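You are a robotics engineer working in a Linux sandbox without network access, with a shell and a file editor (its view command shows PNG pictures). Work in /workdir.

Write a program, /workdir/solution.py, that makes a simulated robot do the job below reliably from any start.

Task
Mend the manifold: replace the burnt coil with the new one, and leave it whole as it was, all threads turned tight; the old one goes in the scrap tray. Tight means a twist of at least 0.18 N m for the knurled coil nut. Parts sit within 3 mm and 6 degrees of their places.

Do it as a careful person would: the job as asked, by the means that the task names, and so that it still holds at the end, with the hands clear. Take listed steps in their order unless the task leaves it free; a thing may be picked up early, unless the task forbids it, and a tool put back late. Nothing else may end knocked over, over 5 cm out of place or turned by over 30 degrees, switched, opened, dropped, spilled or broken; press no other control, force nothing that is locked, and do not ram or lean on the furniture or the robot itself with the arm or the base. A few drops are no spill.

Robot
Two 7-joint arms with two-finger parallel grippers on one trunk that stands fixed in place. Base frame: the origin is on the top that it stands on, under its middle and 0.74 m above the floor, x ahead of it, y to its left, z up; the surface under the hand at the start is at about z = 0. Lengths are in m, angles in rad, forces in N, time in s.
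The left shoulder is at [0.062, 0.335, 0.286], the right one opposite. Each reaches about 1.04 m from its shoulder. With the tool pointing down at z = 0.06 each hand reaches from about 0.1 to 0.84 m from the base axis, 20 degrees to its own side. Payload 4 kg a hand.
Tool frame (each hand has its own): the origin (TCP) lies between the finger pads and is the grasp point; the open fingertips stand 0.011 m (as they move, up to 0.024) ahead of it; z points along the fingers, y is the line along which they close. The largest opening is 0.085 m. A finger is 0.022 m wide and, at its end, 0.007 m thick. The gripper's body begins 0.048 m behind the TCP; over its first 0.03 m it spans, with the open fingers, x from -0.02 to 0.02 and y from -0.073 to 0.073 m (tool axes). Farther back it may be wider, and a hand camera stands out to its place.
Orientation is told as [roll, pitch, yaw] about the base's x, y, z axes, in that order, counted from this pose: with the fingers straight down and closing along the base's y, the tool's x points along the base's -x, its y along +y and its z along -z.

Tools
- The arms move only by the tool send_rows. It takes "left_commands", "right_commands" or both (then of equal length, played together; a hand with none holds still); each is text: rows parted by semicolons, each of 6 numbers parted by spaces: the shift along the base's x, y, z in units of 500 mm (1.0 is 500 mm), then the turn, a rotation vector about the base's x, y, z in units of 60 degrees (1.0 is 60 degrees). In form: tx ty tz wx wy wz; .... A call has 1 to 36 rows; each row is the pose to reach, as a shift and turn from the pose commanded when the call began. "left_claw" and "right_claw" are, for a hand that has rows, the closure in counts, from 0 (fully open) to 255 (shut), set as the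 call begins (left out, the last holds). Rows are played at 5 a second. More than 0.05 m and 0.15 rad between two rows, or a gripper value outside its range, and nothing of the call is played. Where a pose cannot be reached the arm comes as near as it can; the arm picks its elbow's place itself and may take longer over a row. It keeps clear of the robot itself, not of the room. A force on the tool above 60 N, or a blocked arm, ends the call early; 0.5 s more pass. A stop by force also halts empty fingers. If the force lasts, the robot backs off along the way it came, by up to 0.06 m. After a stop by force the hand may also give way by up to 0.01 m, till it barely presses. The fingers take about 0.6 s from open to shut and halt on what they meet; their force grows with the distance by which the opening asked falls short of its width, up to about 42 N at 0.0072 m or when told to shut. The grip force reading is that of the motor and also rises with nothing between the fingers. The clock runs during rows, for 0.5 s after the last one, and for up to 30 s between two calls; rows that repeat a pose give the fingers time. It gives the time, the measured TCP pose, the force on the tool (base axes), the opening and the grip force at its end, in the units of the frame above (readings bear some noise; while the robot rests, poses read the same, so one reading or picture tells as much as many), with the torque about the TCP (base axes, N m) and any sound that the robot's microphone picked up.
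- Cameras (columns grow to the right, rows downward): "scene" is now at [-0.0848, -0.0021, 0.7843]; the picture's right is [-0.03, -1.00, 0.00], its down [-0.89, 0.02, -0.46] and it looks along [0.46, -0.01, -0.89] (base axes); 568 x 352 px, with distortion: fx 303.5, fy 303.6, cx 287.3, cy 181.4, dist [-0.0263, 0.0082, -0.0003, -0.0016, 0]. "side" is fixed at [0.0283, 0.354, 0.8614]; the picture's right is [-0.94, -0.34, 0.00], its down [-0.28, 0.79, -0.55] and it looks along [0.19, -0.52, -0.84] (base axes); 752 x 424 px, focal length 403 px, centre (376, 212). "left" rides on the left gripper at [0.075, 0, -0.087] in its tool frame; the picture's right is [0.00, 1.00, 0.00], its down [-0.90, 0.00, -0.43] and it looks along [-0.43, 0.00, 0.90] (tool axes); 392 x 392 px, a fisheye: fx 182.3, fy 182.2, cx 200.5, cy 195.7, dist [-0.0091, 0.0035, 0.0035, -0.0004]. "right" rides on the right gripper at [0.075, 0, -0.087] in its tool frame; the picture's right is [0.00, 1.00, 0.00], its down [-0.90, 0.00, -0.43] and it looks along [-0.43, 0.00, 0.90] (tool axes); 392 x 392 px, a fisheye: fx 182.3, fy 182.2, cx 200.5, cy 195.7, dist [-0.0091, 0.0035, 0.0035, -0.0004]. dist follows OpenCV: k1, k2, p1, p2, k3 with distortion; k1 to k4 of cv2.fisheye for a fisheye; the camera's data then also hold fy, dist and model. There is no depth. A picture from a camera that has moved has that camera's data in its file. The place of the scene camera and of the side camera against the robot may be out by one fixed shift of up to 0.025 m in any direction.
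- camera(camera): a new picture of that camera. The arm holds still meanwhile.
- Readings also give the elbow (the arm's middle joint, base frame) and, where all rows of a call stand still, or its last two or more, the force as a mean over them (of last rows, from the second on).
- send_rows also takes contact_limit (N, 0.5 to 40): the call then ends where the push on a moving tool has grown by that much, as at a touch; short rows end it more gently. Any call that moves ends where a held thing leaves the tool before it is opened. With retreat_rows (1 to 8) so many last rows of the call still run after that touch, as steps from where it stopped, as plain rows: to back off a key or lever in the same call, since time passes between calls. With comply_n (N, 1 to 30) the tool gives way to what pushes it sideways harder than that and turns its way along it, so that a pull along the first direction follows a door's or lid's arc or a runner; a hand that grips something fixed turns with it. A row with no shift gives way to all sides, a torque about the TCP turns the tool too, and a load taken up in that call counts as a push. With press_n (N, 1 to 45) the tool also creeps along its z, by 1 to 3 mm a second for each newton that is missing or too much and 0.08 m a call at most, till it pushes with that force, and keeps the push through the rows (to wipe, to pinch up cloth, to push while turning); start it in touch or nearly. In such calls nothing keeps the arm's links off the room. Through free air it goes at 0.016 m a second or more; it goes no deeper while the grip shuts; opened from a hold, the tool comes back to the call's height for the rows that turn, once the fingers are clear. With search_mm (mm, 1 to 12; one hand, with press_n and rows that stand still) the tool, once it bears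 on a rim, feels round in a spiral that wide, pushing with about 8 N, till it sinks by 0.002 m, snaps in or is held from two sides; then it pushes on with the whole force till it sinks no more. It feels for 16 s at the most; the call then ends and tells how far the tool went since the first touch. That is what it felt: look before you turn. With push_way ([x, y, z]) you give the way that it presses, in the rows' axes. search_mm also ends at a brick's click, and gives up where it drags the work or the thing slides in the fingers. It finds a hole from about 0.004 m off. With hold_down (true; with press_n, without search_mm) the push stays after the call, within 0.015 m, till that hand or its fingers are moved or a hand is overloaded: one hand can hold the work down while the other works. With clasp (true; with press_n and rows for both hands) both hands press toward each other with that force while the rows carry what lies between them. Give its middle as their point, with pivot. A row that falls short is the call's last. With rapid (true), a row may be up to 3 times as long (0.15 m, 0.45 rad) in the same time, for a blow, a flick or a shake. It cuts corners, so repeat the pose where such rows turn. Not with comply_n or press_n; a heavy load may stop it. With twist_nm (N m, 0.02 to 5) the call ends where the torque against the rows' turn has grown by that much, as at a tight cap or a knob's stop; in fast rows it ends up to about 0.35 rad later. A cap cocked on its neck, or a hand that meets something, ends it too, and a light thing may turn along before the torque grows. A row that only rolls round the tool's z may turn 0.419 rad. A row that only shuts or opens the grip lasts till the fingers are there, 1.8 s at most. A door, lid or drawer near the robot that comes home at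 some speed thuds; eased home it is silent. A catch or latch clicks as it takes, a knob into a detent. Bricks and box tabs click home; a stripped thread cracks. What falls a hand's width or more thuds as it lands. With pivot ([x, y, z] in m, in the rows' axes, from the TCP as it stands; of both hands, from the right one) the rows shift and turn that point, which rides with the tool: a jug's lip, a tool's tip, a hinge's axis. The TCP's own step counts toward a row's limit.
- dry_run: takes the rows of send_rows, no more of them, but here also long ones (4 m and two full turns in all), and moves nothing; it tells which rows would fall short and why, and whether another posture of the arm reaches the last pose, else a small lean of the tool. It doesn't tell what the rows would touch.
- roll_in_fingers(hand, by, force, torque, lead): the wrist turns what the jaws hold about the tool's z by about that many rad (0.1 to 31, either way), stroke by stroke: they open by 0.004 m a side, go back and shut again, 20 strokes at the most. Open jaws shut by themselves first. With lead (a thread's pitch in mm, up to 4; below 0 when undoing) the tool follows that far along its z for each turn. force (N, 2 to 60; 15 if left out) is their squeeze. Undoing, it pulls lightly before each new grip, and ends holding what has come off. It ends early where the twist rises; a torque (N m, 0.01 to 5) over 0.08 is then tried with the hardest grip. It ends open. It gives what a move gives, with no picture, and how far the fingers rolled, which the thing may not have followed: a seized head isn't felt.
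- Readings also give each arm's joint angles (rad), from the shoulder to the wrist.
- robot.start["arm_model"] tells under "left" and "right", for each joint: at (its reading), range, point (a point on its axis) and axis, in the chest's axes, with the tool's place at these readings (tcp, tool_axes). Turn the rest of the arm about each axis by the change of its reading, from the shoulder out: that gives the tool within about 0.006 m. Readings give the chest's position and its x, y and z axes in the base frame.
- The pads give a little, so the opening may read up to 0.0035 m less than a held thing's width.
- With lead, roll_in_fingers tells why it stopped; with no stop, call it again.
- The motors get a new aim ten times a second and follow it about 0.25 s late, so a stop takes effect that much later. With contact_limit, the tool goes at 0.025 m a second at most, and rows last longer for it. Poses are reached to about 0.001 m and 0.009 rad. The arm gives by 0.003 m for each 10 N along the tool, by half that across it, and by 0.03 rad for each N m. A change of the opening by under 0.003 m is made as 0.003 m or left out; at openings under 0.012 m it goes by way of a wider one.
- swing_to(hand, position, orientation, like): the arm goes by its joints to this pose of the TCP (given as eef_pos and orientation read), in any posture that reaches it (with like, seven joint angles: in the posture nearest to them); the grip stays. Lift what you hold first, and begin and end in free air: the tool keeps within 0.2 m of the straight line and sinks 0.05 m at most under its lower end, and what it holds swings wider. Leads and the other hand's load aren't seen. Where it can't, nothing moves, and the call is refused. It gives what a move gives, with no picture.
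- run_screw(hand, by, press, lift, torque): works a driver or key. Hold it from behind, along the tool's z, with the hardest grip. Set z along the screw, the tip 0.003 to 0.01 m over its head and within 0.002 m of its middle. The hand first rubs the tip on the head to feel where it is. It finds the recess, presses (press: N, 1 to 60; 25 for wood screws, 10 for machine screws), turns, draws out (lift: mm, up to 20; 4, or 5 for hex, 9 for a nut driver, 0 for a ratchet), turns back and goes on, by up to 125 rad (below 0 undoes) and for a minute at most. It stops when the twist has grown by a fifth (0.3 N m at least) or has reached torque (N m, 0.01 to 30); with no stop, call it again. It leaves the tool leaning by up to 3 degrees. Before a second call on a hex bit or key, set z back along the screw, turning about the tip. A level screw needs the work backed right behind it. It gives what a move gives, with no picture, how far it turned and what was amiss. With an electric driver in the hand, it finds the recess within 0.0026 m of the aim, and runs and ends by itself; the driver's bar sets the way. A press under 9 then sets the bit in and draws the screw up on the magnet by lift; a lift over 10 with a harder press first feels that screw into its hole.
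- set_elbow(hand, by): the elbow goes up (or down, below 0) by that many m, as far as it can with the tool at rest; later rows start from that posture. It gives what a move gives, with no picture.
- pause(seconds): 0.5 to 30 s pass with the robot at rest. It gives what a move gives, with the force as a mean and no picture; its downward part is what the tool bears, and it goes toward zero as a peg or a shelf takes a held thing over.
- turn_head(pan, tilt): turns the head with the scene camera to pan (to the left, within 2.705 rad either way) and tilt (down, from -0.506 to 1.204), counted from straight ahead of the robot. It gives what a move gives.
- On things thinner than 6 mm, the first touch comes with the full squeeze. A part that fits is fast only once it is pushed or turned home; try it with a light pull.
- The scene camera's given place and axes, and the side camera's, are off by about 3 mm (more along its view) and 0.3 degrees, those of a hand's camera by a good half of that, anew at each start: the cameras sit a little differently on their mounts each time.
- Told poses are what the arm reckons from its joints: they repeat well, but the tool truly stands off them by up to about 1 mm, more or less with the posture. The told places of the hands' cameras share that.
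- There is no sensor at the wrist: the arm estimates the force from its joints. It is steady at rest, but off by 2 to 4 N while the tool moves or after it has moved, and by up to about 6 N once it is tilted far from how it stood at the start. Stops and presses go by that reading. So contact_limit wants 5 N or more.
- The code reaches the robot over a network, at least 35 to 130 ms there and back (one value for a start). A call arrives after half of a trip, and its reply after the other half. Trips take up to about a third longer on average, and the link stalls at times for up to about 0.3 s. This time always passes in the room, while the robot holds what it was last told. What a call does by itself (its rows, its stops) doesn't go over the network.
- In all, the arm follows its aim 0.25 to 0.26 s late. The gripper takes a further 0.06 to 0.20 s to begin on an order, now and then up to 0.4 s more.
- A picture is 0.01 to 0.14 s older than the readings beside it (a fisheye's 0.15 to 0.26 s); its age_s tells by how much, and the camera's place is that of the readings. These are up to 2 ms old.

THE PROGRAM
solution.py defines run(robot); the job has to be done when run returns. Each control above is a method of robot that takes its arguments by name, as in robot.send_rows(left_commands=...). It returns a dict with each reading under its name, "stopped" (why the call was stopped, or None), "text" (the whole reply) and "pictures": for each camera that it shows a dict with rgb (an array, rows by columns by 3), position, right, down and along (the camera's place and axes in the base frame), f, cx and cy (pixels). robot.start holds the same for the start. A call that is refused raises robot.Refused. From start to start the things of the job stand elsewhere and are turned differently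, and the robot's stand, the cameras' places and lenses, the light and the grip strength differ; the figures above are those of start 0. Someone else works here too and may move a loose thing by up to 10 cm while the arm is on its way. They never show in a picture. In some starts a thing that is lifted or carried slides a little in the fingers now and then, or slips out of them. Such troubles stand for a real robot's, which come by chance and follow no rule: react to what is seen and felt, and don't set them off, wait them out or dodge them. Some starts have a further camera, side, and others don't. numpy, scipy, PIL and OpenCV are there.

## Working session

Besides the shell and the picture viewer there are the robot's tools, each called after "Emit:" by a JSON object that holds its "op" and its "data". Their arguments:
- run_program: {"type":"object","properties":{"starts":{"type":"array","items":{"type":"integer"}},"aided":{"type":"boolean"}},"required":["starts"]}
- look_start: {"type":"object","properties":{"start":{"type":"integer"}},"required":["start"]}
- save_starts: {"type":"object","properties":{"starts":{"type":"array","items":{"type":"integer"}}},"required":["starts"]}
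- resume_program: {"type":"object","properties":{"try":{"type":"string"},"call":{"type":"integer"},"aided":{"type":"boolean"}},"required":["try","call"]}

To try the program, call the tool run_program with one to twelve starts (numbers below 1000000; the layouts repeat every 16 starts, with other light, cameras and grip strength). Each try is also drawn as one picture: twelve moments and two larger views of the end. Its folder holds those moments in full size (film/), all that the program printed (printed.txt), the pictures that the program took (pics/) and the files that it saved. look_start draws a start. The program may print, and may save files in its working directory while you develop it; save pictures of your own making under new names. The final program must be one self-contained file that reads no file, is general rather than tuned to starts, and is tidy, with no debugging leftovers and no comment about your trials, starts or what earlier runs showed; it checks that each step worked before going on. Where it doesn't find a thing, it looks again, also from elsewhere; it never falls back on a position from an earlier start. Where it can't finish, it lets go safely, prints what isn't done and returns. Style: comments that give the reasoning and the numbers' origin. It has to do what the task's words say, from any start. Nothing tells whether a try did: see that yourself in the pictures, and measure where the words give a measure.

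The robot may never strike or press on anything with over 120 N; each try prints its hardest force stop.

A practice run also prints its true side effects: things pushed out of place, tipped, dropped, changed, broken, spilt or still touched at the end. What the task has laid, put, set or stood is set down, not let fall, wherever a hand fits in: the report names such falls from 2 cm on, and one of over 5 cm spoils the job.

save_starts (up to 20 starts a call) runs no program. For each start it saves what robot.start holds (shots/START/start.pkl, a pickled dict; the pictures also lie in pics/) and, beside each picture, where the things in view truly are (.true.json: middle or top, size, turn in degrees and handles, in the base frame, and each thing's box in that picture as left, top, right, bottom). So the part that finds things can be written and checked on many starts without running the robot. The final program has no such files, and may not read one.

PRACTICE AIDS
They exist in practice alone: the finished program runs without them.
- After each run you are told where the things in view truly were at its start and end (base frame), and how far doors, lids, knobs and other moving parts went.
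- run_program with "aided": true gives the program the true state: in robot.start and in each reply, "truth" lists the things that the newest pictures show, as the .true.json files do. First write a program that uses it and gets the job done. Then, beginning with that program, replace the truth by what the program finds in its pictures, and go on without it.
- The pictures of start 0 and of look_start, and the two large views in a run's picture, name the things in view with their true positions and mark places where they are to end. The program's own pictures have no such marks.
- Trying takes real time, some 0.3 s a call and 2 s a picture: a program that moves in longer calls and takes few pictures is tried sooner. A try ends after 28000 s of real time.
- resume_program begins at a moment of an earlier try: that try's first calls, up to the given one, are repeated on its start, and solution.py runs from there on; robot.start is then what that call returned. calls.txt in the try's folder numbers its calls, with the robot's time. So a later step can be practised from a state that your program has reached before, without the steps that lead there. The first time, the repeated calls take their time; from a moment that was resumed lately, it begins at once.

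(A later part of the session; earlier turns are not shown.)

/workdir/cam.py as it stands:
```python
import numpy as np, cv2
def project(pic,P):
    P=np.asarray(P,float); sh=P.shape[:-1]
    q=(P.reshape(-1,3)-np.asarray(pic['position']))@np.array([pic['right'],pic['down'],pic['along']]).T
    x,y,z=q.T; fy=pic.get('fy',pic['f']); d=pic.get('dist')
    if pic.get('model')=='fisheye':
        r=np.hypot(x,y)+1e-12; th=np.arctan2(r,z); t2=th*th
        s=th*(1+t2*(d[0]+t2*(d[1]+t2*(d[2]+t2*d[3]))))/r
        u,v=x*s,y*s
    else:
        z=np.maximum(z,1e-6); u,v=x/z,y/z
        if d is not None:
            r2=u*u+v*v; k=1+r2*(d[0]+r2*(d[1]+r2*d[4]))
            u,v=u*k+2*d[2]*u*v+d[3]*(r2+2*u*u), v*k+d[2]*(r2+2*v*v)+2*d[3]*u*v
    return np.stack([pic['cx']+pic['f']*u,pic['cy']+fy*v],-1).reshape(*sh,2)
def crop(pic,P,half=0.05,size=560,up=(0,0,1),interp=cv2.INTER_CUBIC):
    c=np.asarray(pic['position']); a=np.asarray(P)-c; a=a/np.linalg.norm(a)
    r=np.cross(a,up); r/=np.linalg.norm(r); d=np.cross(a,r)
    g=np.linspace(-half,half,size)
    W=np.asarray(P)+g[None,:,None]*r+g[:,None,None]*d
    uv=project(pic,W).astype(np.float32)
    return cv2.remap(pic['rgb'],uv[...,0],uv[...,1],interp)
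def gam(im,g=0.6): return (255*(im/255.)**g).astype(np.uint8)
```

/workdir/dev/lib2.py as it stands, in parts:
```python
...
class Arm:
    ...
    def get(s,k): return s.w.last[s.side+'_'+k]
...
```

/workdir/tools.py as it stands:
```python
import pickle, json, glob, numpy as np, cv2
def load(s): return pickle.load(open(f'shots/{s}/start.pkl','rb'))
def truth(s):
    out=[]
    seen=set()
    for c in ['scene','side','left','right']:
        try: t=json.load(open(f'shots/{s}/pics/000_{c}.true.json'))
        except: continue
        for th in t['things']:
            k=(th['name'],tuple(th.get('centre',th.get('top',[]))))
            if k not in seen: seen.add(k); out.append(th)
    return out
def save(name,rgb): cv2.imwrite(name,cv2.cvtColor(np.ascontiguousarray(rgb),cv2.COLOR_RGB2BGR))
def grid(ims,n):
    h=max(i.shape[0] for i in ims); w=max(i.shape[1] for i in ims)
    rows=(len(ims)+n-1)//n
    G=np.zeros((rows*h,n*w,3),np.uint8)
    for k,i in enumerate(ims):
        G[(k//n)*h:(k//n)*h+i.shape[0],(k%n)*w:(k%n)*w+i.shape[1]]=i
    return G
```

Emit:
{"op": "run_program", "data": {"starts": [0,1,2,3,4,5,6,7,8,9,10,11], "aided": true}}

```text
start 0: the program ran to its end; ended at 237 s after 147 calls; force stops 0; side effects: vb coil is still touched; picture: runs/018_start0/film.png
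truly, at the start (base frame, m): manifold base middle [0.248, -0.085, 0.052], turned -67.0 degrees; new coil middle [0.092, 0.227, 0.022], turned 87.0 degrees; blue coil middle [0.262, -0.124, 0.06], turned -67.0 degrees; knurled coil nut middle [0.232, -0.046, 0.084], turned -67.0 degrees; drain elbow middle [0.238, -0.043, 0.103], turned -67.0 degrees; knurled coil nut middle [0.264, -0.124, 0.084], turned -67.0 degrees; drain elbow middle [0.27, -0.121, 0.103], turned -67.0 degrees; burnt coil middle [0.23, -0.047, 0.06], turned -67.0 degrees; scrap top [0.221, -0.277, 0.004], turned -95.0 degrees; manifold leaflet middle [0.493, -0.056, 0.133], turned -88.0 degrees; scrap tray middle [0.221, -0.277, 0.015], turned -95.0 degrees
truly, at the end (base frame, m): manifold base middle [0.248, -0.085, 0.052], turned -67.0 degrees; new coil middle [0.093, 0.249, 0.018], turned 87.0 degrees; blue coil middle [0.262, -0.125, 0.06], turned -67.0 degrees; knurled coil nut middle [0.299, 0.05, 0.007], turned -146.0 degrees; drain elbow middle [0.143, -0.104, 0.01], turned -68.0 degrees; knurled coil nut middle [0.264, -0.124, 0.084], turned -67.0 degrees; drain elbow middle [0.27, -0.121, 0.103], turned -67.0 degrees; burnt coil middle [0.219, -0.278, 0.022], turned -67.0 degrees; scrap top [0.221, -0.277, 0.004], turned -95.0 degrees; spare coil board middle [0.167, 0.167, 0.004], turned -76.0 degrees; trim ring middle [0.231, 0.42, 0.018], turned -90.0 degrees; panel dial middle [0.279, 0.42, 0.017], turned -90.0 degrees; panel dial rack middle [0.271, 0.455, 0.009], turned -90.0 degrees; trim ring middle [0.231, 0.49, 0.018], turned -90.0 degrees; display bezel middle [0.319, 0.455, 0.013], turned -90.0 degrees; panel dial middle [0.279, 0.49, 0.017], turned -90.0 degrees
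FAIL fetch width

start 1: the program ran to its end; ended at 453 s after 241 calls; force stops 0; side effects: none; picture: runs/018_start1/film.png
truly, at the start (base frame, m): manifold base middle [0.164, 0.083, 0.052], turned -109.0 degrees; new coil middle [0.232, 0.331, 0.026], turned -58.0 degrees; blue coil middle [0.149, 0.044, 0.06], turned -109.0 degrees; knurled coil nut middle [0.178, 0.123, 0.084], turned -109.0 degrees; drain elbow middle [0.185, 0.12, 0.103], turned -109.0 degrees; knurled coil nut middle [0.15, 0.044, 0.084], turned -109.0 degrees; drain elbow middle [0.157, 0.041, 0.103], turned -109.0 degrees; burnt coil middle [0.176, 0.123, 0.06], turned -109.0 degrees; scrap top [0.198, -0.159, 0.004], turned -101.0 degrees; manifold leaflet middle [0.466, -0.061, 0.133], turned -93.0 degrees; display bezel middle [0.319, 0.555, 0.013], turned -90.0 degrees; panel dial middle [0.279, 0.52, 0.017], turned -90.0 degrees; fascia middle [0.391, 0.65, 0.02], turned -90.0 degrees; scrap tray middle [0.198, -0.159, 0.015], turned -101.0 degrees; panel dial rack middle [0.271, 0.555, 0.009], turned -90.0 degrees; panel dial middle [0.279, 0.59, 0.017], turned -90.0 degrees
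truly, at the end (base frame, m): manifold base middle [0.165, 0.083, 0.052], turned -110.0 degrees; new coil middle [0.177, 0.123, 0.06], turned -109.0 degrees; blue coil middle [0.149, 0.044, 0.06], turned -110.0 degrees; knurled coil nut middle [0.179, 0.123, 0.083], turned 128.0 degrees; drain elbow middle [0.184, 0.118, 0.103], turned -129.0 degrees; knurled coil nut middle [0.151, 0.044, 0.084], turned -110.0 degrees; drain elbow middle [0.157, 0.041, 0.103], turned -110.0 degrees; burnt coil middle [0.197, -0.159, 0.022], turned -109.0 degrees; scrap top [0.198, -0.159, 0.004], turned -101.0 degrees; spare coil board middle [0.208, 0.274, 0.004], turned -80.0 degrees; manifold leaflet middle [0.466, -0.061, 0.133], turned -93.0 degrees; scrap tray middle [0.198, -0.159, 0.015], turned -101.0 degrees

start 2: the program ran to its end; ended at 49 s after 37 calls; force stops 0; side effects: vb elbow1 is still touched; picture: runs/018_start2/film.png
truly, at the start (base frame, m): manifold base middle [0.236, -0.311, 0.052], turned -70.0 degrees; new coil middle [0.145, -0.11, 0.026], turned -29.0 degrees; blue coil middle [0.248, -0.351, 0.06], turned -70.0 degrees; knurled coil nut middle [0.222, -0.271, 0.084], turned -70.0 degrees; drain elbow middle [0.228, -0.269, 0.103], turned -70.0 degrees; knurled coil nut middle [0.25, -0.35, 0.084], turned -70.0 degrees; drain elbow middle [0.257, -0.348, 0.103], turned -70.0 degrees; burnt coil middle [0.22, -0.272, 0.06], turned -70.0 degrees; scrap top [0.107, -0.577, 0.004], turned -69.0 degrees; manifold leaflet middle [0.486, -0.419, 0.133], turned -90.0 degrees; scrap tray middle [0.107, -0.577, 0.015], turned -69.0 degrees; panel dial middle [0.279, 0.12, 0.017], turned -90.0 degrees; display bezel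 middle [0.319, 0.155, 0.013], turned -90.0 degrees
truly, at the end (base frame, m): manifold base middle [0.236, -0.311, 0.052], turned -70.0 degrees; new coil middle [0.145, -0.11, 0.026], turned -29.0 degrees; blue coil middle [0.248, -0.351, 0.06], turned -70.0 degrees; knurled coil nut middle [0.222, -0.271, 0.084], turned -70.0 degrees; drain elbow middle [0.229, -0.269, 0.127], turned -70.0 degrees; knurled coil nut middle [0.25, -0.35, 0.084], turned -70.0 degrees; drain elbow middle [0.257, -0.348, 0.103], turned -70.0 degrees; burnt coil middle [0.22, -0.272, 0.06], turned -70.0 degrees; scrap top [0.107, -0.577, 0.004], turned -69.0 degrees; spare coil board middle [0.178, -0.124, 0.004], turned -80.0 degrees; manifold leaflet middle [0.486, -0.419, 0.133], turned -90.0 degrees; scrap tray middle [0.107, -0.577, 0.015], turned -69.0 degrees; trim ring middle [0.231, 0.12, 0.018], turned -90.0 degrees; panel dial middle [0.279, 0.12, 0.017], turned -90.0 degrees
FAIL no yaw

start 3: the program ran to its end; ended at 237 s after 133 calls; force stops 0; side effects: vb coil is still touched; picture: runs/018_start3/film.png
truly, at the start (base frame, m): manifold base middle [0.171, 0.043, 0.052], turned -74.0 degrees; new coil middle [0.161, 0.298, 0.026], turned 95.0 degrees; blue coil middle [0.181, 0.002, 0.06], turned -74.0 degrees; knurled coil nut middle [0.16, 0.083, 0.084], turned -74.0 degrees; drain elbow middle [0.166, 0.085, 0.103], turned -74.0 degrees; knurled coil nut middle [0.182, 0.003, 0.084], turned -74.0 degrees; drain elbow middle [0.189, 0.004, 0.103], turned -74.0 degrees; burnt coil middle [0.158, 0.083, 0.06], turned -74.0 degrees; scrap top [0.194, -0.172, 0.004], turned -121.0 degrees; manifold leaflet middle [0.487, 0.054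, 0.133], turned -106.0 degrees; scrap tray middle [0.194, -0.172, 0.015], turned -121.0 degrees; spare coil board middle [0.218, 0.281, 0.004], turned -54.0 degrees; panel dial middle [0.279, 0.52, 0.017], turned -90.0 degrees; display bezel middle [0.319, 0.555, 0.013], turned -90.0 degrees; trim ring middle [0.231, 0.52, 0.018], turned -90.0 degrees
truly, at the end (base frame, m): manifold base middle [0.171, 0.043, 0.052], turned -74.0 degrees; new coil middle [0.162, 0.297, 0.065], turned 95.0 degrees; blue coil middle [0.18, 0.002, 0.06], turned -74.0 degrees; knurled coil nut middle [0.291, 0.042, 0.007], turned -153.0 degrees; drain elbow middle [0.272, 0.12, 0.01], turned -74.0 degrees; knurled coil nut middle [0.182, 0.003, 0.084], turned -74.0 degrees; drain elbow middle [0.189, 0.004, 0.103], turned -74.0 degrees; burnt coil middle [0.191, -0.173, 0.022], turned -74.0 degrees; scrap top [0.194, -0.172, 0.004], turned -121.0 degrees; spare coil board middle [0.218, 0.281, 0.004], turned -54.0 degrees; trim ring middle [0.231, 0.52, 0.018], turned -90.0 degrees; panel dial middle [0.279, 0.52, 0.017], turned -90.0 degrees; panel dial rack middle [0.271, 0.555, 0.009], turned -90.0 degrees; trim ring middle [0.231, 0.59, 0.018], turned -90.0 degrees; display bezel middle [0.319, 0.555, 0.013], turned -90.0 degrees; panel dial middle [0.279, 0.59, 0.017], turned -90.0 degrees
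FAIL no spot

start 4: the program ran to its end; ended at 250 s after 129 calls; force stops 0; side effects: vb coil is still touched; picture: runs/018_start4/film.png
truly, at the start (base frame, m): manifold base middle [0.266, 0.08, 0.052], turned -105.0 degrees; new coil middle [0.178, 0.214, 0.02], turned 15.0 degrees; blue coil middle [0.253, 0.04, 0.06], turned -105.0 degrees; knurled coil nut middle [0.277, 0.121, 0.084], turned -105.0 degrees; drain elbow middle [0.284, 0.119, 0.103], turned -105.0 degrees; knurled coil nut middle [0.255, 0.04, 0.084], turned -105.0 degrees; drain elbow middle [0.262, 0.038, 0.103], turned -105.0 degrees; burnt coil middle [0.275, 0.121, 0.06], turned -105.0 degrees; scrap top [0.206, -0.148, 0.004], turned -74.0 degrees; manifold leaflet middle [0.501, 0.1, 0.133], turned -80.0 degrees; scrap tray middle [0.206, -0.148, 0.015], turned -74.0 degrees; spare coil board middle [0.214, 0.29, 0.004], turned -97.0 degrees
truly, at the end (base frame, m): manifold base middle [0.266, 0.081, 0.052], turned -105.0 degrees; new coil middle [0.178, 0.213, 0.06], turned 15.0 degrees; blue coil middle [0.253, 0.041, 0.06], turned -105.0 degrees; knurled coil nut middle [0.297, -0.259, 0.007], turned 118.0 degrees; drain elbow middle [0.107, -0.14, 0.01], turned -105.0 degrees; knurled coil nut middle [0.255, 0.04, 0.084], turned -105.0 degrees; drain elbow middle [0.262, 0.038, 0.103], turned -105.0 degrees; burnt coil middle [0.205, -0.148, 0.022], turned -105.0 degrees; scrap top [0.206, -0.148, 0.004], turned -74.0 degrees; spare coil board middle [0.214, 0.29, 0.004], turned -97.0 degrees; trim ring middle [0.231, 0.52, 0.018], turned -90.0 degrees; panel dial middle [0.279, 0.52, 0.017], turned -90.0 degrees; manifold leaflet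 middle [0.501, 0.1, 0.133], turned -80.0 degrees; panel dial rack middle [0.271, 0.555, 0.009], turned -90.0 degrees; scrap tray middle [0.206, -0.148, 0.015], turned -74.0 degrees; display bezel middle [0.319, 0.555, 0.013], turned -90.0 degrees
FAIL no spot

start 5: the program ran to its end; ended at 187 s after 98 calls; force stops 0; side effects: none; picture: runs/018_start5/film.png
truly, at the start (base frame, m): manifold base middle [0.261, 0.071, 0.052], turned -113.0 degrees; new coil middle [0.18, 0.276, 0.026], turned 130.0 degrees; blue coil middle [0.243, 0.033, 0.06], turned -113.0 degrees; knurled coil nut middle [0.277, 0.109, 0.084], turned -113.0 degrees; drain elbow middle [0.284, 0.107, 0.103], turned -113.0 degrees; knurled coil nut middle [0.245, 0.032, 0.084], turned -113.0 degrees; drain elbow middle [0.251, 0.029, 0.103], turned -113.0 degrees; burnt coil middle [0.275, 0.11, 0.06], turned -113.0 degrees; scrap top [0.123, -0.16, 0.004], turned -86.0 degrees; manifold leaflet middle [0.465, -0.038, 0.133], turned -91.0 degrees; scrap tray middle [0.123, -0.16, 0.015], turned -86.0 degrees; spare coil board middle [0.217, 0.269, 0.004], turned -99.0 degrees; panel dial middle [0.279, 0.52, 0.017], turned -90.0 degrees
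truly, at the end (base frame, m): manifold base middle [0.261, 0.071, 0.052], turned -113.0 degrees; new coil middle [0.18, 0.276, 0.026], turned 130.0 degrees; blue coil middle [0.243, 0.033, 0.06], turned -113.0 degrees; knurled coil nut middle [0.252, -0.138, 0.007], turned -104.0 degrees; drain elbow middle [0.306, -0.076, 0.01], turned -113.0 degrees; knurled coil nut middle [0.245, 0.032, 0.084], turned -113.0 degrees; drain elbow middle [0.251, 0.029, 0.103], turned -113.0 degrees; burnt coil middle [0.275, 0.111, 0.06], turned -113.0 degrees; scrap top [0.123, -0.16, 0.004], turned -86.0 degrees; spare coil board middle [0.217, 0.269, 0.004], turned -99.0 degrees; manifold leaflet middle [0.465, -0.038, 0.133], turned -91.0 degrees; scrap tray middle [0.123, -0.16, 0.015], turned -86.0 degrees; panel dial middle [0.279, 0.52, 0.017], turned -90.0 degrees; trim ring middle [0.231, 0.52, 0.018], turned -90.0 degrees
FAIL burnt lift stopped in row 7 (left hand): the held thing left the tool; the commanded pose is now the measured one

start 6: the program ran to its end; ended at 376 s after 210 calls; force stops 0; side effects: none; picture: runs/018_start6/film.png
truly, at the start (base frame, m): manifold base middle [0.265, -0.027, 0.052], turned -84.0 degrees; new coil middle [0.238, 0.147, 0.018], turned -97.0 degrees; blue coil middle [0.267, -0.069, 0.06], turned -84.0 degrees; knurled coil nut middle [0.26, 0.015, 0.084], turned -84.0 degrees; drain elbow middle [0.267, 0.016, 0.103], turned -84.0 degrees; knurled coil nut middle [0.269, -0.069, 0.084], turned -84.0 degrees; drain elbow middle [0.276, -0.068, 0.103], turned -84.0 degrees; burnt coil middle [0.258, 0.015, 0.06], turned -84.0 degrees; scrap top [0.209, -0.249, 0.004], turned -93.0 degrees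; manifold leaflet middle [0.493, -0.006, 0.133], turned -94.0 degrees; scrap tray middle [0.209, -0.249, 0.015], turned -93.0 degrees; panel dial middle [0.279, 0.42, 0.017], turned -90.0 degrees; spare coil board middle [0.096, 0.169, 0.004], turned -61.0 degrees
truly, at the end (base frame, m): manifold base middle [0.264, -0.026, 0.052], turned -84.0 degrees; new coil middle [0.258, 0.016, 0.06], turned -84.0 degrees; blue coil middle [0.267, -0.068, 0.06], turned -84.0 degrees; knurled coil nut middle [0.26, 0.015, 0.083], turned 151.0 degrees; drain elbow middle [0.267, 0.016, 0.103], turned -84.0 degrees; knurled coil nut middle [0.269, -0.068, 0.084], turned -84.0 degrees; drain elbow middle [0.276, -0.067, 0.103], turned -84.0 degrees; burnt coil middle [0.207, -0.249, 0.022], turned -84.0 degrees; scrap top [0.209, -0.249, 0.004], turned -93.0 degrees; manifold leaflet middle [0.493, -0.006, 0.133], turned -94.0 degrees; spare coil board middle [0.096, 0.169, 0.004], turned -61.0 degrees; scrap tray middle [0.209, -0.249, 0.015], turned -93.0 degrees

start 7: the program ran to its end; ended at 270 s after 160 calls; force stops 0; side effects: none; picture: runs/018_start7/film.png
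truly, at the start (base frame, m): manifold base middle [0.228, -0.33, 0.052], turned -54.0 degrees; new coil middle [0.139, -0.153, 0.026], turned -142.0 degrees; blue coil middle [0.252, -0.365, 0.06], turned -54.0 degrees; knurled coil nut middle [0.203, -0.296, 0.084], turned -54.0 degrees; drain elbow middle [0.209, -0.292, 0.103], turned -54.0 degrees; knurled coil nut middle [0.253, -0.364, 0.084], turned -54.0 degrees; drain elbow middle [0.259, -0.36, 0.103], turned -54.0 degrees; burnt coil middle [0.202, -0.298, 0.06], turned -54.0 degrees; scrap top [0.165, -0.583, 0.004], turned -60.0 degrees; manifold leaflet middle [0.492, -0.263, 0.133], turned -106.0 degrees; scrap tray middle [0.165, -0.583, 0.015], turned -60.0 degrees; panel dial middle [0.279, 0.12, 0.017], turned -90.0 degrees; display bezel middle [0.319, 0.155, 0.013], turned -90.0 degrees
truly, at the end (base frame, m): manifold base middle [0.228, -0.33, 0.052], turned -54.0 degrees; new coil middle [0.139, -0.153, 0.026], turned -142.0 degrees; blue coil middle [0.251, -0.365, 0.06], turned -54.0 degrees; knurled coil nut middle [0.268, -0.15, 0.007], turned -69.0 degrees; drain elbow middle [0.298, -0.227, 0.01], turned -54.0 degrees; knurled coil nut middle [0.253, -0.364, 0.084], turned -54.0 degrees; drain elbow middle [0.259, -0.36, 0.103], turned -54.0 degrees; burnt coil middle [0.165, -0.581, 0.022], turned -157.0 degrees; scrap top [0.165, -0.583, 0.004], turned -60.0 degrees; brown button middle [0.243, 0.54, 0.019], turned -90.0 degrees; red button middle [0.243, 0.585, 0.019], turned -90.0 degrees; trim ring middle [0.231, 0.19, 0.018], turned -90.0 degrees; buzzer middle [0.307, 0.54, 0.014], turned -90.0 degrees; panel key rack middle [0.271, 0.585, 0.004], turned -90.0 degrees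; panel dial middle [0.279, 0.19, 0.017], turned -90.0 degrees; blue button middle [0.243, 0.63, 0.019], turned -90.0 degrees
FAIL goto left hand out of reach, approached as far as the arm can: row 11 (row 11: the arm would meet the robot's body; short by 0.007 m and 0.0 rad)

start 8: the program ran to its end; ended at 238 s after 129 calls; force stops 0; side effects: none; picture: runs/018_start8/film.png
truly, at the start (base frame, m): manifold base middle [0.218, -0.032, 0.052], turned -54.0 degrees; new coil middle [0.176, 0.16, 0.026], turned 69.0 degrees; blue coil middle [0.241, -0.067, 0.06], turned -54.0 degrees; knurled coil nut middle [0.194, 0.003, 0.084], turned -54.0 degrees; drain elbow middle [0.2, 0.007, 0.103], turned -54.0 degrees; knurled coil nut middle [0.243, -0.066, 0.084], turned -54.0 degrees; drain elbow middle [0.249, -0.062, 0.103], turned -54.0 degrees; burnt coil middle [0.192, 0.001, 0.06], turned -54.0 degrees; scrap top [0.23, -0.259, 0.004], turned -112.0 degrees; manifold leaflet middle [0.442, -0.054, 0.133], turned -90.0 degrees; scrap tray middle [0.23, -0.259, 0.015], turned -112.0 degrees; panel dial middle [0.279, 0.42, 0.017], turned -90.0 degrees; spare coil board middle [0.099, 0.192, 0.004], turned -81.0 degrees
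truly, at the end (base frame, m): manifold base middle [0.218, -0.031, 0.052], turned -54.0 degrees; new coil middle [0.173, 0.162, 0.026], turned 68.0 degrees; blue coil middle [0.241, -0.067, 0.06], turned -54.0 degrees; knurled coil nut middle [0.136, -0.106, 0.007], turned -129.0 degrees; drain elbow middle [0.287, 0.075, 0.01], turned -54.0 degrees; knurled coil nut middle [0.243, -0.066, 0.084], turned -54.0 degrees; drain elbow middle [0.249, -0.062, 0.103], turned -54.0 degrees; burnt coil middle [0.228, -0.261, 0.022], turned -54.0 degrees; scrap top [0.23, -0.259, 0.004], turned -112.0 degrees; spare coil board middle [0.099, 0.192, 0.004], turned -80.0 degrees; trim ring middle [0.231, 0.42, 0.018], turned -90.0 degrees; panel dial middle [0.279, 0.42, 0.017], turned -90.0 degrees; panel dial rack middle [0.271, 0.455, 0.009], turned -90.0 degrees; manifold leaflet middle [0.442, -0.054, 0.133], turned -90.0 degrees; display bezel middle [0.319, 0.455, 0.013], turned -90.0 degrees; trim ring middle [0.231, 0.49, 0.018], turned -90.0 degrees
FAIL fetch lift stopped in row 5 (right hand): the held thing left the tool; the commanded pose is now the measured one

start 9: the program ran to its end; ended at 290 s after 202 calls; force stops 0; side effects: vb coil is still touched; picture: runs/018_start9/film.png
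truly, at the start (base frame, m): manifold base middle [0.218, -0.352, 0.052], turned -80.0 degrees; new coil middle [0.064, -0.239, 0.022], turned 106.0 degrees; blue coil middle [0.224, -0.394, 0.06], turned -80.0 degrees; knurled coil nut middle [0.211, -0.311, 0.084], turned -80.0 degrees; drain elbow middle [0.218, -0.31, 0.103], turned -80.0 degrees; knurled coil nut middle [0.226, -0.394, 0.084], turned -80.0 degrees; drain elbow middle [0.233, -0.392, 0.103], turned -80.0 degrees; burnt coil middle [0.209, -0.311, 0.06], turned -80.0 degrees; scrap top [0.097, -0.565, 0.004], turned -125.0 degrees; manifold leaflet middle [0.443, -0.481, 0.133], turned -92.0 degrees; display bezel middle [0.269, 0.105, 0.013], turned -90.0 degrees; scrap tray middle [0.097, -0.565, 0.015], turned -125.0 degrees; panel dial middle [0.229, 0.07, 0.017], turned -90.0 degrees; fascia middle [0.341, 0.2, 0.02], turned -90.0 degrees
truly, at the end (base frame, m): manifold base middle [0.218, -0.352, 0.052], turned -80.0 degrees; new coil middle [0.067, -0.256, 0.018], turned 106.0 degrees; blue coil middle [0.224, -0.394, 0.06], turned -80.0 degrees; knurled coil nut middle [0.212, -0.186, 0.007], turned 178.0 degrees; drain elbow middle [0.299, -0.225, 0.01], turned -80.0 degrees; knurled coil nut middle [0.226, -0.394, 0.084], turned -80.0 degrees; drain elbow middle [0.233, -0.392, 0.103], turned -80.0 degrees; burnt coil middle [0.324, -0.17, 0.018], turned 146.0 degrees; scrap top [0.097, -0.565, 0.004], turned -125.0 degrees; spare coil board middle [0.104, -0.164, 0.004], turned -89.0 degrees; trim ring middle [0.181, 0.07, 0.018], turned -90.0 degrees; scrap tray middle [0.097, -0.565, 0.015], turned -125.0 degrees; panel dial rack middle [0.221, 0.105, 0.009], turned -90.0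 degrees; trim ring middle [0.181, 0.14, 0.018], turned -90.0 degrees; panel dial middle [0.229, 0.14, 0.017], turned -90.0 degrees
FAIL fetch width

start 10: the program ran to its end; ended at 237 s after 130 calls; force stops 0; side effects: vb coil is still touched; picture: runs/018_start10/film.png
truly, at the start (base frame, m): manifold base middle [0.2, -0.051, 0.052], turned -107.0 degrees; new coil middle [0.099, 0.173, 0.026], turned 40.0 degrees; blue coil middle [0.186, -0.09, 0.06], turned -107.0 degrees; knurled coil nut middle [0.213, -0.011, 0.084], turned -107.0 degrees; drain elbow middle [0.219, -0.013, 0.103], turned -107.0 degrees; knurled coil nut middle [0.188, -0.091, 0.084], turned -107.0 degrees; drain elbow middle [0.195, -0.093, 0.103], turned -107.0 degrees; burnt coil middle [0.211, -0.01, 0.06], turned -107.0 degrees; scrap top [0.193, -0.284, 0.004], turned -91.0 degrees; manifold leaflet middle [0.441, -0.037, 0.133], turned -102.0 degrees; scrap tray middle [0.193, -0.284, 0.015], turned -91.0 degrees
truly, at the end (base frame, m): manifold base middle [0.2, -0.051, 0.052], turned -107.0 degrees; new coil middle [0.098, 0.173, 0.065], turned 40.0 degrees; blue coil middle [0.186, -0.09, 0.06], turned -107.0 degrees; knurled coil nut middle [0.284, 0.162, 0.007], turned -126.0 degrees; drain elbow middle [0.299, 0.08, 0.01], turned -107.0 degrees; knurled coil nut middle [0.188, -0.091, 0.084], turned -107.0 degrees; drain elbow middle [0.195, -0.093, 0.103], turned -107.0 degrees; burnt coil middle [0.192, -0.285, 0.022], turned -17.0 degrees; scrap top [0.193, -0.284, 0.004], turned -91.0 degrees; spare coil board middle [0.161, 0.183, 0.004], turned -77.0 degrees; trim ring middle [0.231, 0.42, 0.018], turned -90.0 degrees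; panel dial middle [0.279, 0.42, 0.017], turned -90.0 degrees; panel dial rack middle [0.271, 0.455, 0.009], turned -90.0 degrees; trim ring middle [0.231, 0.49, 0.018], turned -90.0 degrees; display bezel middle [0.319, 0.455, 0.013], turned -90.0 degrees; panel dial middle [0.279, 0.49, 0.017], turned -90.0 degrees
FAIL no spot

start 11: the program ran to its end; ended at 293 s after 155 calls; force stops 0; side effects: none; picture: runs/018_start11/film.png
truly, at the start (base frame, m): manifold base middle [0.187, 0.021, 0.052], turned -116.0 degrees; new coil middle [0.151, 0.242, 0.026], turned 99.0 degrees; blue coil middle [0.167, -0.016, 0.06], turned -116.0 degrees; knurled coil nut middle [0.205, 0.059, 0.084], turned -116.0 degrees; drain elbow middle [0.212, 0.056, 0.103], turned -116.0 degrees; knurled coil nut middle [0.169, -0.017, 0.084], turned -116.0 degrees; drain elbow middle [0.175, -0.02, 0.103], turned -116.0 degrees; burnt coil middle [0.204, 0.06, 0.06], turned -116.0 degrees; scrap top [0.134, -0.179, 0.004], turned -79.0 degrees; manifold leaflet middle [0.454, 0.113, 0.133], turned -106.0 degrees; spare coil board middle [0.21, 0.284, 0.004], turned -86.0 degrees; scrap tray middle [0.134, -0.179, 0.015], turned -79.0 degrees
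truly, at the end (base frame, m): manifold base middle [0.187, 0.021, 0.052], turned -116.0 degrees; new coil middle [0.277, -0.194, 0.017], turned -2.0 degrees; blue coil middle [0.167, -0.016, 0.06], turned -116.0 degrees; knurled coil nut middle [0.269, -0.082, 0.007], turned 107.0 degrees; drain elbow middle [0.292, 0.153, 0.01], turned -5.0 degrees; knurled coil nut middle [0.169, -0.017, 0.084], turned -116.0 degrees; drain elbow middle [0.175, -0.02, 0.103], turned -116.0 degrees; burnt coil middle [0.133, -0.178, 0.022], turned -116.0 degrees; scrap top [0.134, -0.179, 0.004], turned -79.0 degrees; scrap tray middle [0.134, -0.179, 0.015], turned -79.0 degrees; manifold leaflet middle [0.454, 0.113, 0.133], turned -106.0 degrees; spare coil board middle [0.21, 0.284, 0.004], turned -86.0 degrees
FAIL goto heard: thud | stopped in row 5 (left hand): the held thing left the tool; the commanded pose is now the measured one
```

```bash
cd /workdir; cat > dev/events.py <<'E'
import sys,pickle,glob,numpy as np
from scipy.spatial.transform import Rotation as Rot
for run in sys.argv[1:]:
    L=pickle.load(open(run+'/log.pkl','rb')); print('==',run)
    prev={}
    for d in L:
        if 'left_eef_pos' not in d or not d.get('truth'): continue
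        T=d['truth']; items={}
        blue=[t for t in T if t['name']=='blue coil']
        if blue: bl=np.array(blue[0]['centre'])
        for t in T:
            if 'centre' not in t: continue
            n=t['name']
            if n in('knurled coil nut','drain elbow'):
                if np.linalg.norm((np.array(t['centre'])-bl)[:2])<0.015: continue
            elif n not in('new coil','burnt coil','scrap tray','manifold base','spare coil board'): continue
            items[n]=t
        for n,t in items.items():
            c=np.array(t['centre']); held=None
            for h in('left','right'):
                R=Rot.from_euler('xyz',d[h+'_orientation']).as_matrix()@np.diag([-1,1,-1]); loc=R.T@(c-d[h+'_eef_pos'])
                if np.linalg.norm(loc)<0.04 and d[h+'_finger_force']>10 and d[h+'_grip_width']>0.005 and n not in('manifold base',): 
                    wd={'new coil':.0333,'burnt coil':.0333,'knurled coil nut':.0256,'drain elbow':.0158}.get(n,0)
                    if abs(d[h+'_grip_width']-wd)<0.003: held=(h,loc,(t['yaw']-np.degrees(d[h+'_orientation'][2]))%360)
            if n in prev:
                pc,pt,ph,pn=prev[n]
                if held and ph and held[0]==ph[0]:
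                    dy=(held[2]-ph[2]+180)%360-180
                    if np.linalg.norm(held[1]-ph[1])>0.0016 or abs(t['tilt']-pt['tilt'])>1 or abs(dy)>3: print('  #%d %s slid in hand'%(d['n'],n),((held[1]-ph[1])*1000).round(1),'dyaw %.0f tilt %d->%d'%(dy,pt['tilt'],t['tilt']),d['call'],'z',d[held[0]+'_eef_pos'][2])
                elif not held and (np.linalg.norm(c-pc)>0.0025 or abs((t['yaw']-pt['yaw']+180)%360-180)>4):
                    print('  #%d(%d) %s'%(d['n'],pn,n),'LEFT HAND' if ph else 'moved',pc,pt['yaw'],pt['tilt'],'->',c,t['yaw'],t['tilt'],'tcp',np.round(d['left_eef_pos'],2),np.round(d['right_eef_pos'],2))
            prev[n]=(c,t,held,d['n'])
E
python3 dev/events.py runs/018_start{0,1,2,3,4,5,6,7,8,9,10,11}
```

```text
== runs/018_start0
  #143(141) new coil moved [0.092 0.227 0.022] 87.0 18 -> [0.093 0.249 0.018] 87.0 0 tcp [0.05 0.81 0.42] [0.09 0.22 0.06]
== runs/018_start1
  #33 drain elbow slid in hand [ 1.  -1.9 -0.6] dyaw -20 tilt 0->0 send_rows z 0.0595
  #128 new coil slid in hand [ 0.3 -0.5  1.9] dyaw 0 tilt 0->0 send_rows z 0.0759
  #231 drain elbow slid in hand [-0.4 -0.1 -2.6] dyaw 0 tilt 0->1 send_rows z 0.1446
== runs/018_start2
== runs/018_start3
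== runs/018_start4
== runs/018_start5
== runs/018_start6
  #84 knurled coil nut slid in hand [-1.9  0.3 -0.9] dyaw 0 tilt 1->0 send_rows z 0.1899
  #185 knurled coil nut slid in hand [ 0.2 -0.3  0.9] dyaw -5 tilt 0->0 send_rows z 0.104
== runs/018_start7
  #48 knurled coil nut slid in hand [-1.4  1.2  0.2] dyaw 1 tilt 0->0 send_rows z 0.1024
  #52 knurled coil nut slid in hand [-1.7  0.9 -1. ] dyaw -1 tilt 0->0 send_rows z 0.1027
  #96 knurled coil nut slid in hand [-1.6  0.9 -0.9] dyaw 0 tilt 0->0 send_rows z 0.1112
== runs/018_start8
  #84 knurled coil nut slid in hand [ 0.4 -0.6 -0.7] dyaw -14 tilt 0->0 send_rows z 0.092
  #126(124) new coil LEFT HAND [0.177 0.161 0.026] 69.0 0 -> [0.173 0.162 0.026] 68.0 0 tcp [0.05 0.81 0.42] [0.18 0.16 0.09]
== runs/018_start9
  #141(140) burnt coil LEFT HAND [ 0.281 -0.147  0.207] -80.0 0 -> [ 0.316 -0.183  0.023] 146.0 31 tcp [0.05 0.81 0.42] [ 0.32 -0.18  0.33]
  #142(141) burnt coil moved [ 0.316 -0.183  0.023] 146.0 31 -> [ 0.324 -0.17   0.018] 146.0 0 tcp [0.05 0.81 0.42] [ 0.1 -0.6  0.3]
  #198(196) new coil moved [ 0.064 -0.239  0.022] 106.0 17 -> [ 0.067 -0.256  0.018] 106.0 0 tcp [ 0.06 -0.23  0.05] [ 0.05 -0.81  0.42]
== runs/018_start10
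== runs/018_start11
  #33 drain elbow slid in hand [ 1.2  2.4 -0.6] dyaw 22 tilt 0->1 send_rows z 0.0596
  #152(150) new coil LEFT HAND [ 0.296 -0.158  0.058] -116.0 0 -> [ 0.278 -0.194  0.018] -20.0 92 tcp [ 0.27 -0.1   0.19] [ 0.05 -0.81  0.42]
```

```bash
cd /workdir; for s in 1 6; do echo == $s; grep -v "undone\|nut grip" runs/018_start$s/out.txt | sed -e 's/stopped in row/STOP/' -e 's/(left hand): the force on the tool changed by as much as was asked; the commanded pose now lies on the row.s line, as far along as the tool got/touch/' | tail -n 22 | cut -c1-420; done
```

```text
== 1
coil gripped l #148 t 279.8 p [0.2619, -0.0106, 0.0416] o [-0.002, -0.002, -0.333] F [-1.1, -0.6, -0.4] T [0.1, -0.18, 0.26] w 0.0328 
coil lifted l #150 t 281.4 p [0.2612, -0.0106, 0.0814] o [0.0, -0.002, -0.333] F [1.0, -1.6, -0.9] T [0.25, 0.13, -0.14] w 0.0328 
coil in, left 0.0005 l #156 t 290.6 p [0.1775, 0.1223, 0.0835] o [-0.002, -0.002, -0.333] F [1.7, -1.3, -1.4] T [0.18, 0.34, 0.13] w 0.0328 STOP 27 touch
nut2 gripped l #169 t 303.6 p [0.2888, 0.1662, 0.0267] o [0.002, 0.002, 1.245] F [0.0, -1.2, -1.4] T [0.25, -0.04, 0.19] w 0.0253 
nut2 lifted l #171 t 305.2 p [0.289, 0.1667, 0.067] o [0.002, 0.002, 1.245] F [0.7, -0.6, -0.3] T [0.03, 0.07, -0.07] w 0.0253 
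nut in, left 0.0001 l #177 t 313.1 p [0.1776, 0.1231, 0.1111] o [0.002, 0.0, -0.328] F [-0.9, 2.8, 2.0] T [-0.13, -0.09, 0.1] w 0.0253 STOP 10 touch
sweep [-0.53  4.67]
done up 0.03 l #181 t 314.2 p [0.1776, 0.1233, 0.111] o [0.002, 0.0, -0.525] F [0.0, 3.4, 1.4] T [-0.11, -0.03, 0.12] w 0.0253 
rebase [-0.0001 -0.0004 -0.0012]
done up 0.86 l #186 t 328.5 p [0.1791, 0.1225, 0.1101] o [-0.002, -0.003, -0.538] F [2.9, -0.1, -1.8] T [0.21, -0.32, 0.04] w 0.0253 
done up 1.69 l #190 t 342.3 p [0.1787, 0.1225, 0.1095] o [0.002, -0.004, -0.539] F [3.1, -0.2, -0.3] T [0.01, 0.05, 0.22] w 0.0253 
done up 2.52 l #194 t 355.4 p [0.1791, 0.1226, 0.1092] o [0.0, -0.004, -0.529] F [4.3, -1.8, 2.0] T [0.11, -0.02, 0.11] w 0.0253 
done up 3.35 l #198 t 369.0 p [0.1794, 0.1222, 0.1086] o [0.002, -0.005, -0.536] F [4.7, 0.9, -0.1] T [0.14, -0.02, 0.1] w 0.0253 
done up 4.18 l #202 t 382.9 p [0.1794, 0.1224, 0.1078] o [0.0, -0.007, -0.538] F [6.1, 2.6, -0.4] T [-0.27, 0.26, 0.1] w 0.0253 
done up 5.01 l #206 t 396.6 p [0.1793, 0.1226, 0.1067] o [-0.002, -0.004, -0.539] F [2.3, 2.2, -0.5] T [-0.18, -0.56, 0.02] w 0.0253 
done up 5.83 l #210 t 410.5 p [0.1795, 0.1226, 0.1064] o [0.0, -0.007, -0.537] F [5.0, 3.5, 0.9] T [-0.25, 0.04, 0.03] w 0.0253 
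done up 6.02 l #214 t 420.1 p [0.1778, 0.1224, 0.1068] o [-0.004, 0.002, -2.758] F [-1.0, -0.7, -0.1] T [0.07, 0.04, -0.23] w 0.0253 STOP 7 (left hand): the torque grew by the amount asked; the commanded pose is now the measured one
rebase [-0.     -0.0001 -0.0002]
elbow2 gripped l #227 t 437.0 p [0.2762, 0.0713, 0.0255] o [0.0, -0.002, -0.335] F [0.3, -0.8, 1.4] T [0.11, -0.03, 0.14] w 0.0156 
elbow2 lifted l #229 t 438.6 p [0.2766, 0.0707, 0.0662] o [0.0, -0.002, -0.335] F [-1.5, 0.1, -2.1] T [-0.2, -0.31, -0.13] w 0.0156 
elbow in, left 0.0078 l #235 t 444.1 p [0.1788, 0.1221, 0.1258] o [0.0, -0.002, -0.335] F [-1.5, -1.0, 0.5] T [0.09, -0.24, 0.12] w 0.0156 STOP 8 touch
elbow search, left -0.0020 l #236 t 448.6 p [0.1776, 0.1235, 0.116] o [-0.002, -0.009, -0.333] F [0.0, -1.2, 0.0] T [0.03, 0.0, 0.24] w 0.0156 the left tool went since the first touch: [-0.0014, 0.0011, -0.0098] | heard: snap | STOP 3 (left hand): it sank and bears again, or is held from two sides; the commanded pose is now the measured one
== 6
burnt touch l #106 t 198.1 p [0.2089, -0.2496, 0.0446] o [0.002, 0.001, 0.106] F [0.0, -0.5, 0.4] T [0.04, -0.02, 0.13] w 0.0328 STOP 7 touch
coil gripped l #118 t 210.1 p [0.24, 0.1464, 0.0415] o [-0.002, 0.002, -0.121] F [0.0, -1.1, -1.2] T [0.06, -0.1, 0.07] w 0.0328 
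coil lifted l #120 t 211.7 p [0.2395, 0.1467, 0.0823] o [-0.002, 0.002, -0.121] F [0.7, 0.0, -2.0] T [-0.05, 0.17, -0.19] w 0.0328 
coil in, left 0.0006 l #126 t 221.1 p [0.2601, 0.0152, 0.0836] o [-0.002, 0.0, 0.101] F [0.1, 0.2, 0.3] T [0.0, 0.0, -0.01] w 0.0328 STOP 28 touch
nut2 gripped l #139 t 232.9 p [0.1404, -0.1504, 0.0264] o [0.0, 0.0, 0.103] F [1.1, -0.1, 1.0] T [0.17, 0.09, 0.07] w 0.0252 
nut2 lifted l #141 t 234.5 p [0.14, -0.1509, 0.0669] o [0.0, 0.002, 0.105] F [-0.6, 0.1, -0.6] T [-0.02, -0.04, -0.09] w 0.0252 
nut in, left -0.0001 l #147 t 240.9 p [0.2607, 0.0149, 0.1109] o [0.0, 0.002, 0.105] F [0.0, -2.2, -0.2] T [0.23, -0.08, 0.06] w 0.0252 STOP 10 touch
sweep [-0.5   4.71]
done up 0.10 l #151 t 243.0 p [0.2606, 0.0145, 0.1108] o [0.0, -0.002, -0.494] F [0.7, 0.9, 3.0] T [0.12, 0.16, 0.17] w 0.0252 
rebase [-0.0004 -0.0001 -0.0021]
done up 0.92 l #156 t 257.0 p [0.2601, 0.0146, 0.1108] o [0.002, 0.002, -0.497] F [-3.1, 0.3, 1.0] T [0.36, 0.07, 0.17] w 0.0252 
done up 1.75 l #160 t 270.1 p [0.26, 0.0146, 0.1102] o [0.002, 0.0, -0.492] F [-4.4, 0.1, 0.8] T [0.08, -0.14, -0.03] w 0.0252 
rebase [0.0008 0.0002 0.001 ]
done up 2.58 l #165 t 284.5 p [0.2597, 0.0148, 0.109] o [-0.004, 0.0, -0.499] F [-0.5, 1.2, -0.4] T [-0.25, 0.0, -0.02] w 0.0252 
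done up 3.41 l #169 t 298.9 p [0.2601, 0.0148, 0.1081] o [-0.004, 0.0, -0.498] F [-0.5, 0.2, -1.1] T [-0.05, -0.1, 0.2] w 0.0252 
done up 4.23 l #173 t 312.2 p [0.2603, 0.0147, 0.1068] o [-0.005, 0.002, -0.496] F [-1.1, 1.8, -0.2] T [-0.43, -0.17, -0.04] w 0.0252 
done up 5.06 l #177 t 325.3 p [0.2597, 0.015, 0.1052] o [-0.002, 0.002, -0.504] F [-0.5, 0.3, -0.5] T [0.05, -0.02, 0.05] w 0.0255 
done up 5.89 l #181 t 338.5 p [0.2597, 0.0148, 0.1043] o [0.003, 0.003, -0.499] F [-0.3, -0.5, -0.5] T [-0.02, -0.11, -0.01] w 0.0255 
done up 6.02 l #185 t 347.5 p [0.2596, 0.0144, 0.104] o [0.005, 0.003, -2.384] F [-0.8, -1.5, -0.8] T [0.11, -0.14, -0.03] w 0.0252 STOP 6 (left hand): the torque grew by the amount asked; the commanded pose is now the measured one
elbow2 gripped l #197 t 363.5 p [0.1559, -0.0696, 0.0252] o [0.004, 0.0, 0.108] F [-0.3, -0.2, -1.1] T [0.11, -0.06, 0.09] w 0.0159 
elbow2 lifted l #199 t 365.1 p [0.1565, -0.0696, 0.0657] o [0.002, 0.0, 0.106] F [0.2, -1.1, -1.3] T [0.17, 0.08, 0.01] w 0.0159 
elbow in, left 0.0000 l #205 t 371.6 p [0.2599, 0.0147, 0.118] o [-0.005, 0.0, 0.107] F [0.5, -0.5, -1.1] T [-0.19, -0.05, 0.11] w 0.0159 heard: snap | STOP 11 touch
```

```bash
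cd /workdir; grep -h "fetch gripped" runs/018_start{0,9}/out.txt | cut -c1-200; python3 - <<'E'
import pickle
from tools import *
from cam import *
S=pickle.load(open('runs/018_start6/shots.pkl','rb'))
print([x['tag'] for x in S])
ims=[]
for tag,k in (('calib',0),('calib',1),('calib',2),('coil over',0),('nut over',0),('elbow over',0)):
    x=[x for x in S if x['tag']==tag][k]
    c=np.array([t for t in x['truth'] if t['name']=='manifold base'][0]['centre'])
    if tag!='calib': c=np.array([0.261,0.005,0.085])
    ims.append(gam(crop(x['pic'],c,0.105 if tag=='calib' else 0.07,660),0.75))
save('v/a.png',grid(ims,3))
E
```

```text
fetch gripped r #143 t 236.3 p [0.0916, 0.2237, 0.0568] o [-0.375, 0.0, 3.093] F [1.9, -2.4, -1.7] T [0.61, 0.24, 0.07] w 0.0 stopped in row 1 (right hand): the held thing left the tool; the commanded
fetch gripped l #198 t 289.7 p [0.0611, -0.2307, 0.0537] o [0.543, -0.009, -2.859] F [1.4, 0.9, 20.0] T [0.26, 0.23, 0.28] w 0.0061 
['survey', 'survey', 'survey', 'calib', 'calib', 'calib', 'elbow before', 'elbow open', 'elbow gripped', 'elbow lifted', 'elbow carried', 'elbow put', 'nut before', 'nut gripped', 'nut lifted', 'nut carried', 'nut put', 'burnt before', 'burnt open', 'burnt gripped', 'burnt lifted', 'burnt carried', 'burnt put', 'coil look2', 'coil before', 'coil open', 'coil gripped', 'coil lifted', 'coil over', 'coil close', 'coil seated', 'coil on', 'nut look', 'nut2 before', 'nut2 open', 'nut2 gripped', 'nut2 lifted', 'nut over', 'nut close', 'nut seated', 'nut on', 'elbow look', 'elbow2 before', 'elbow2 open', 'elbow2 gripped', 'elbow2 lifted', 'elbow over', 'elbow close', 'elbow seated', 'end']
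```

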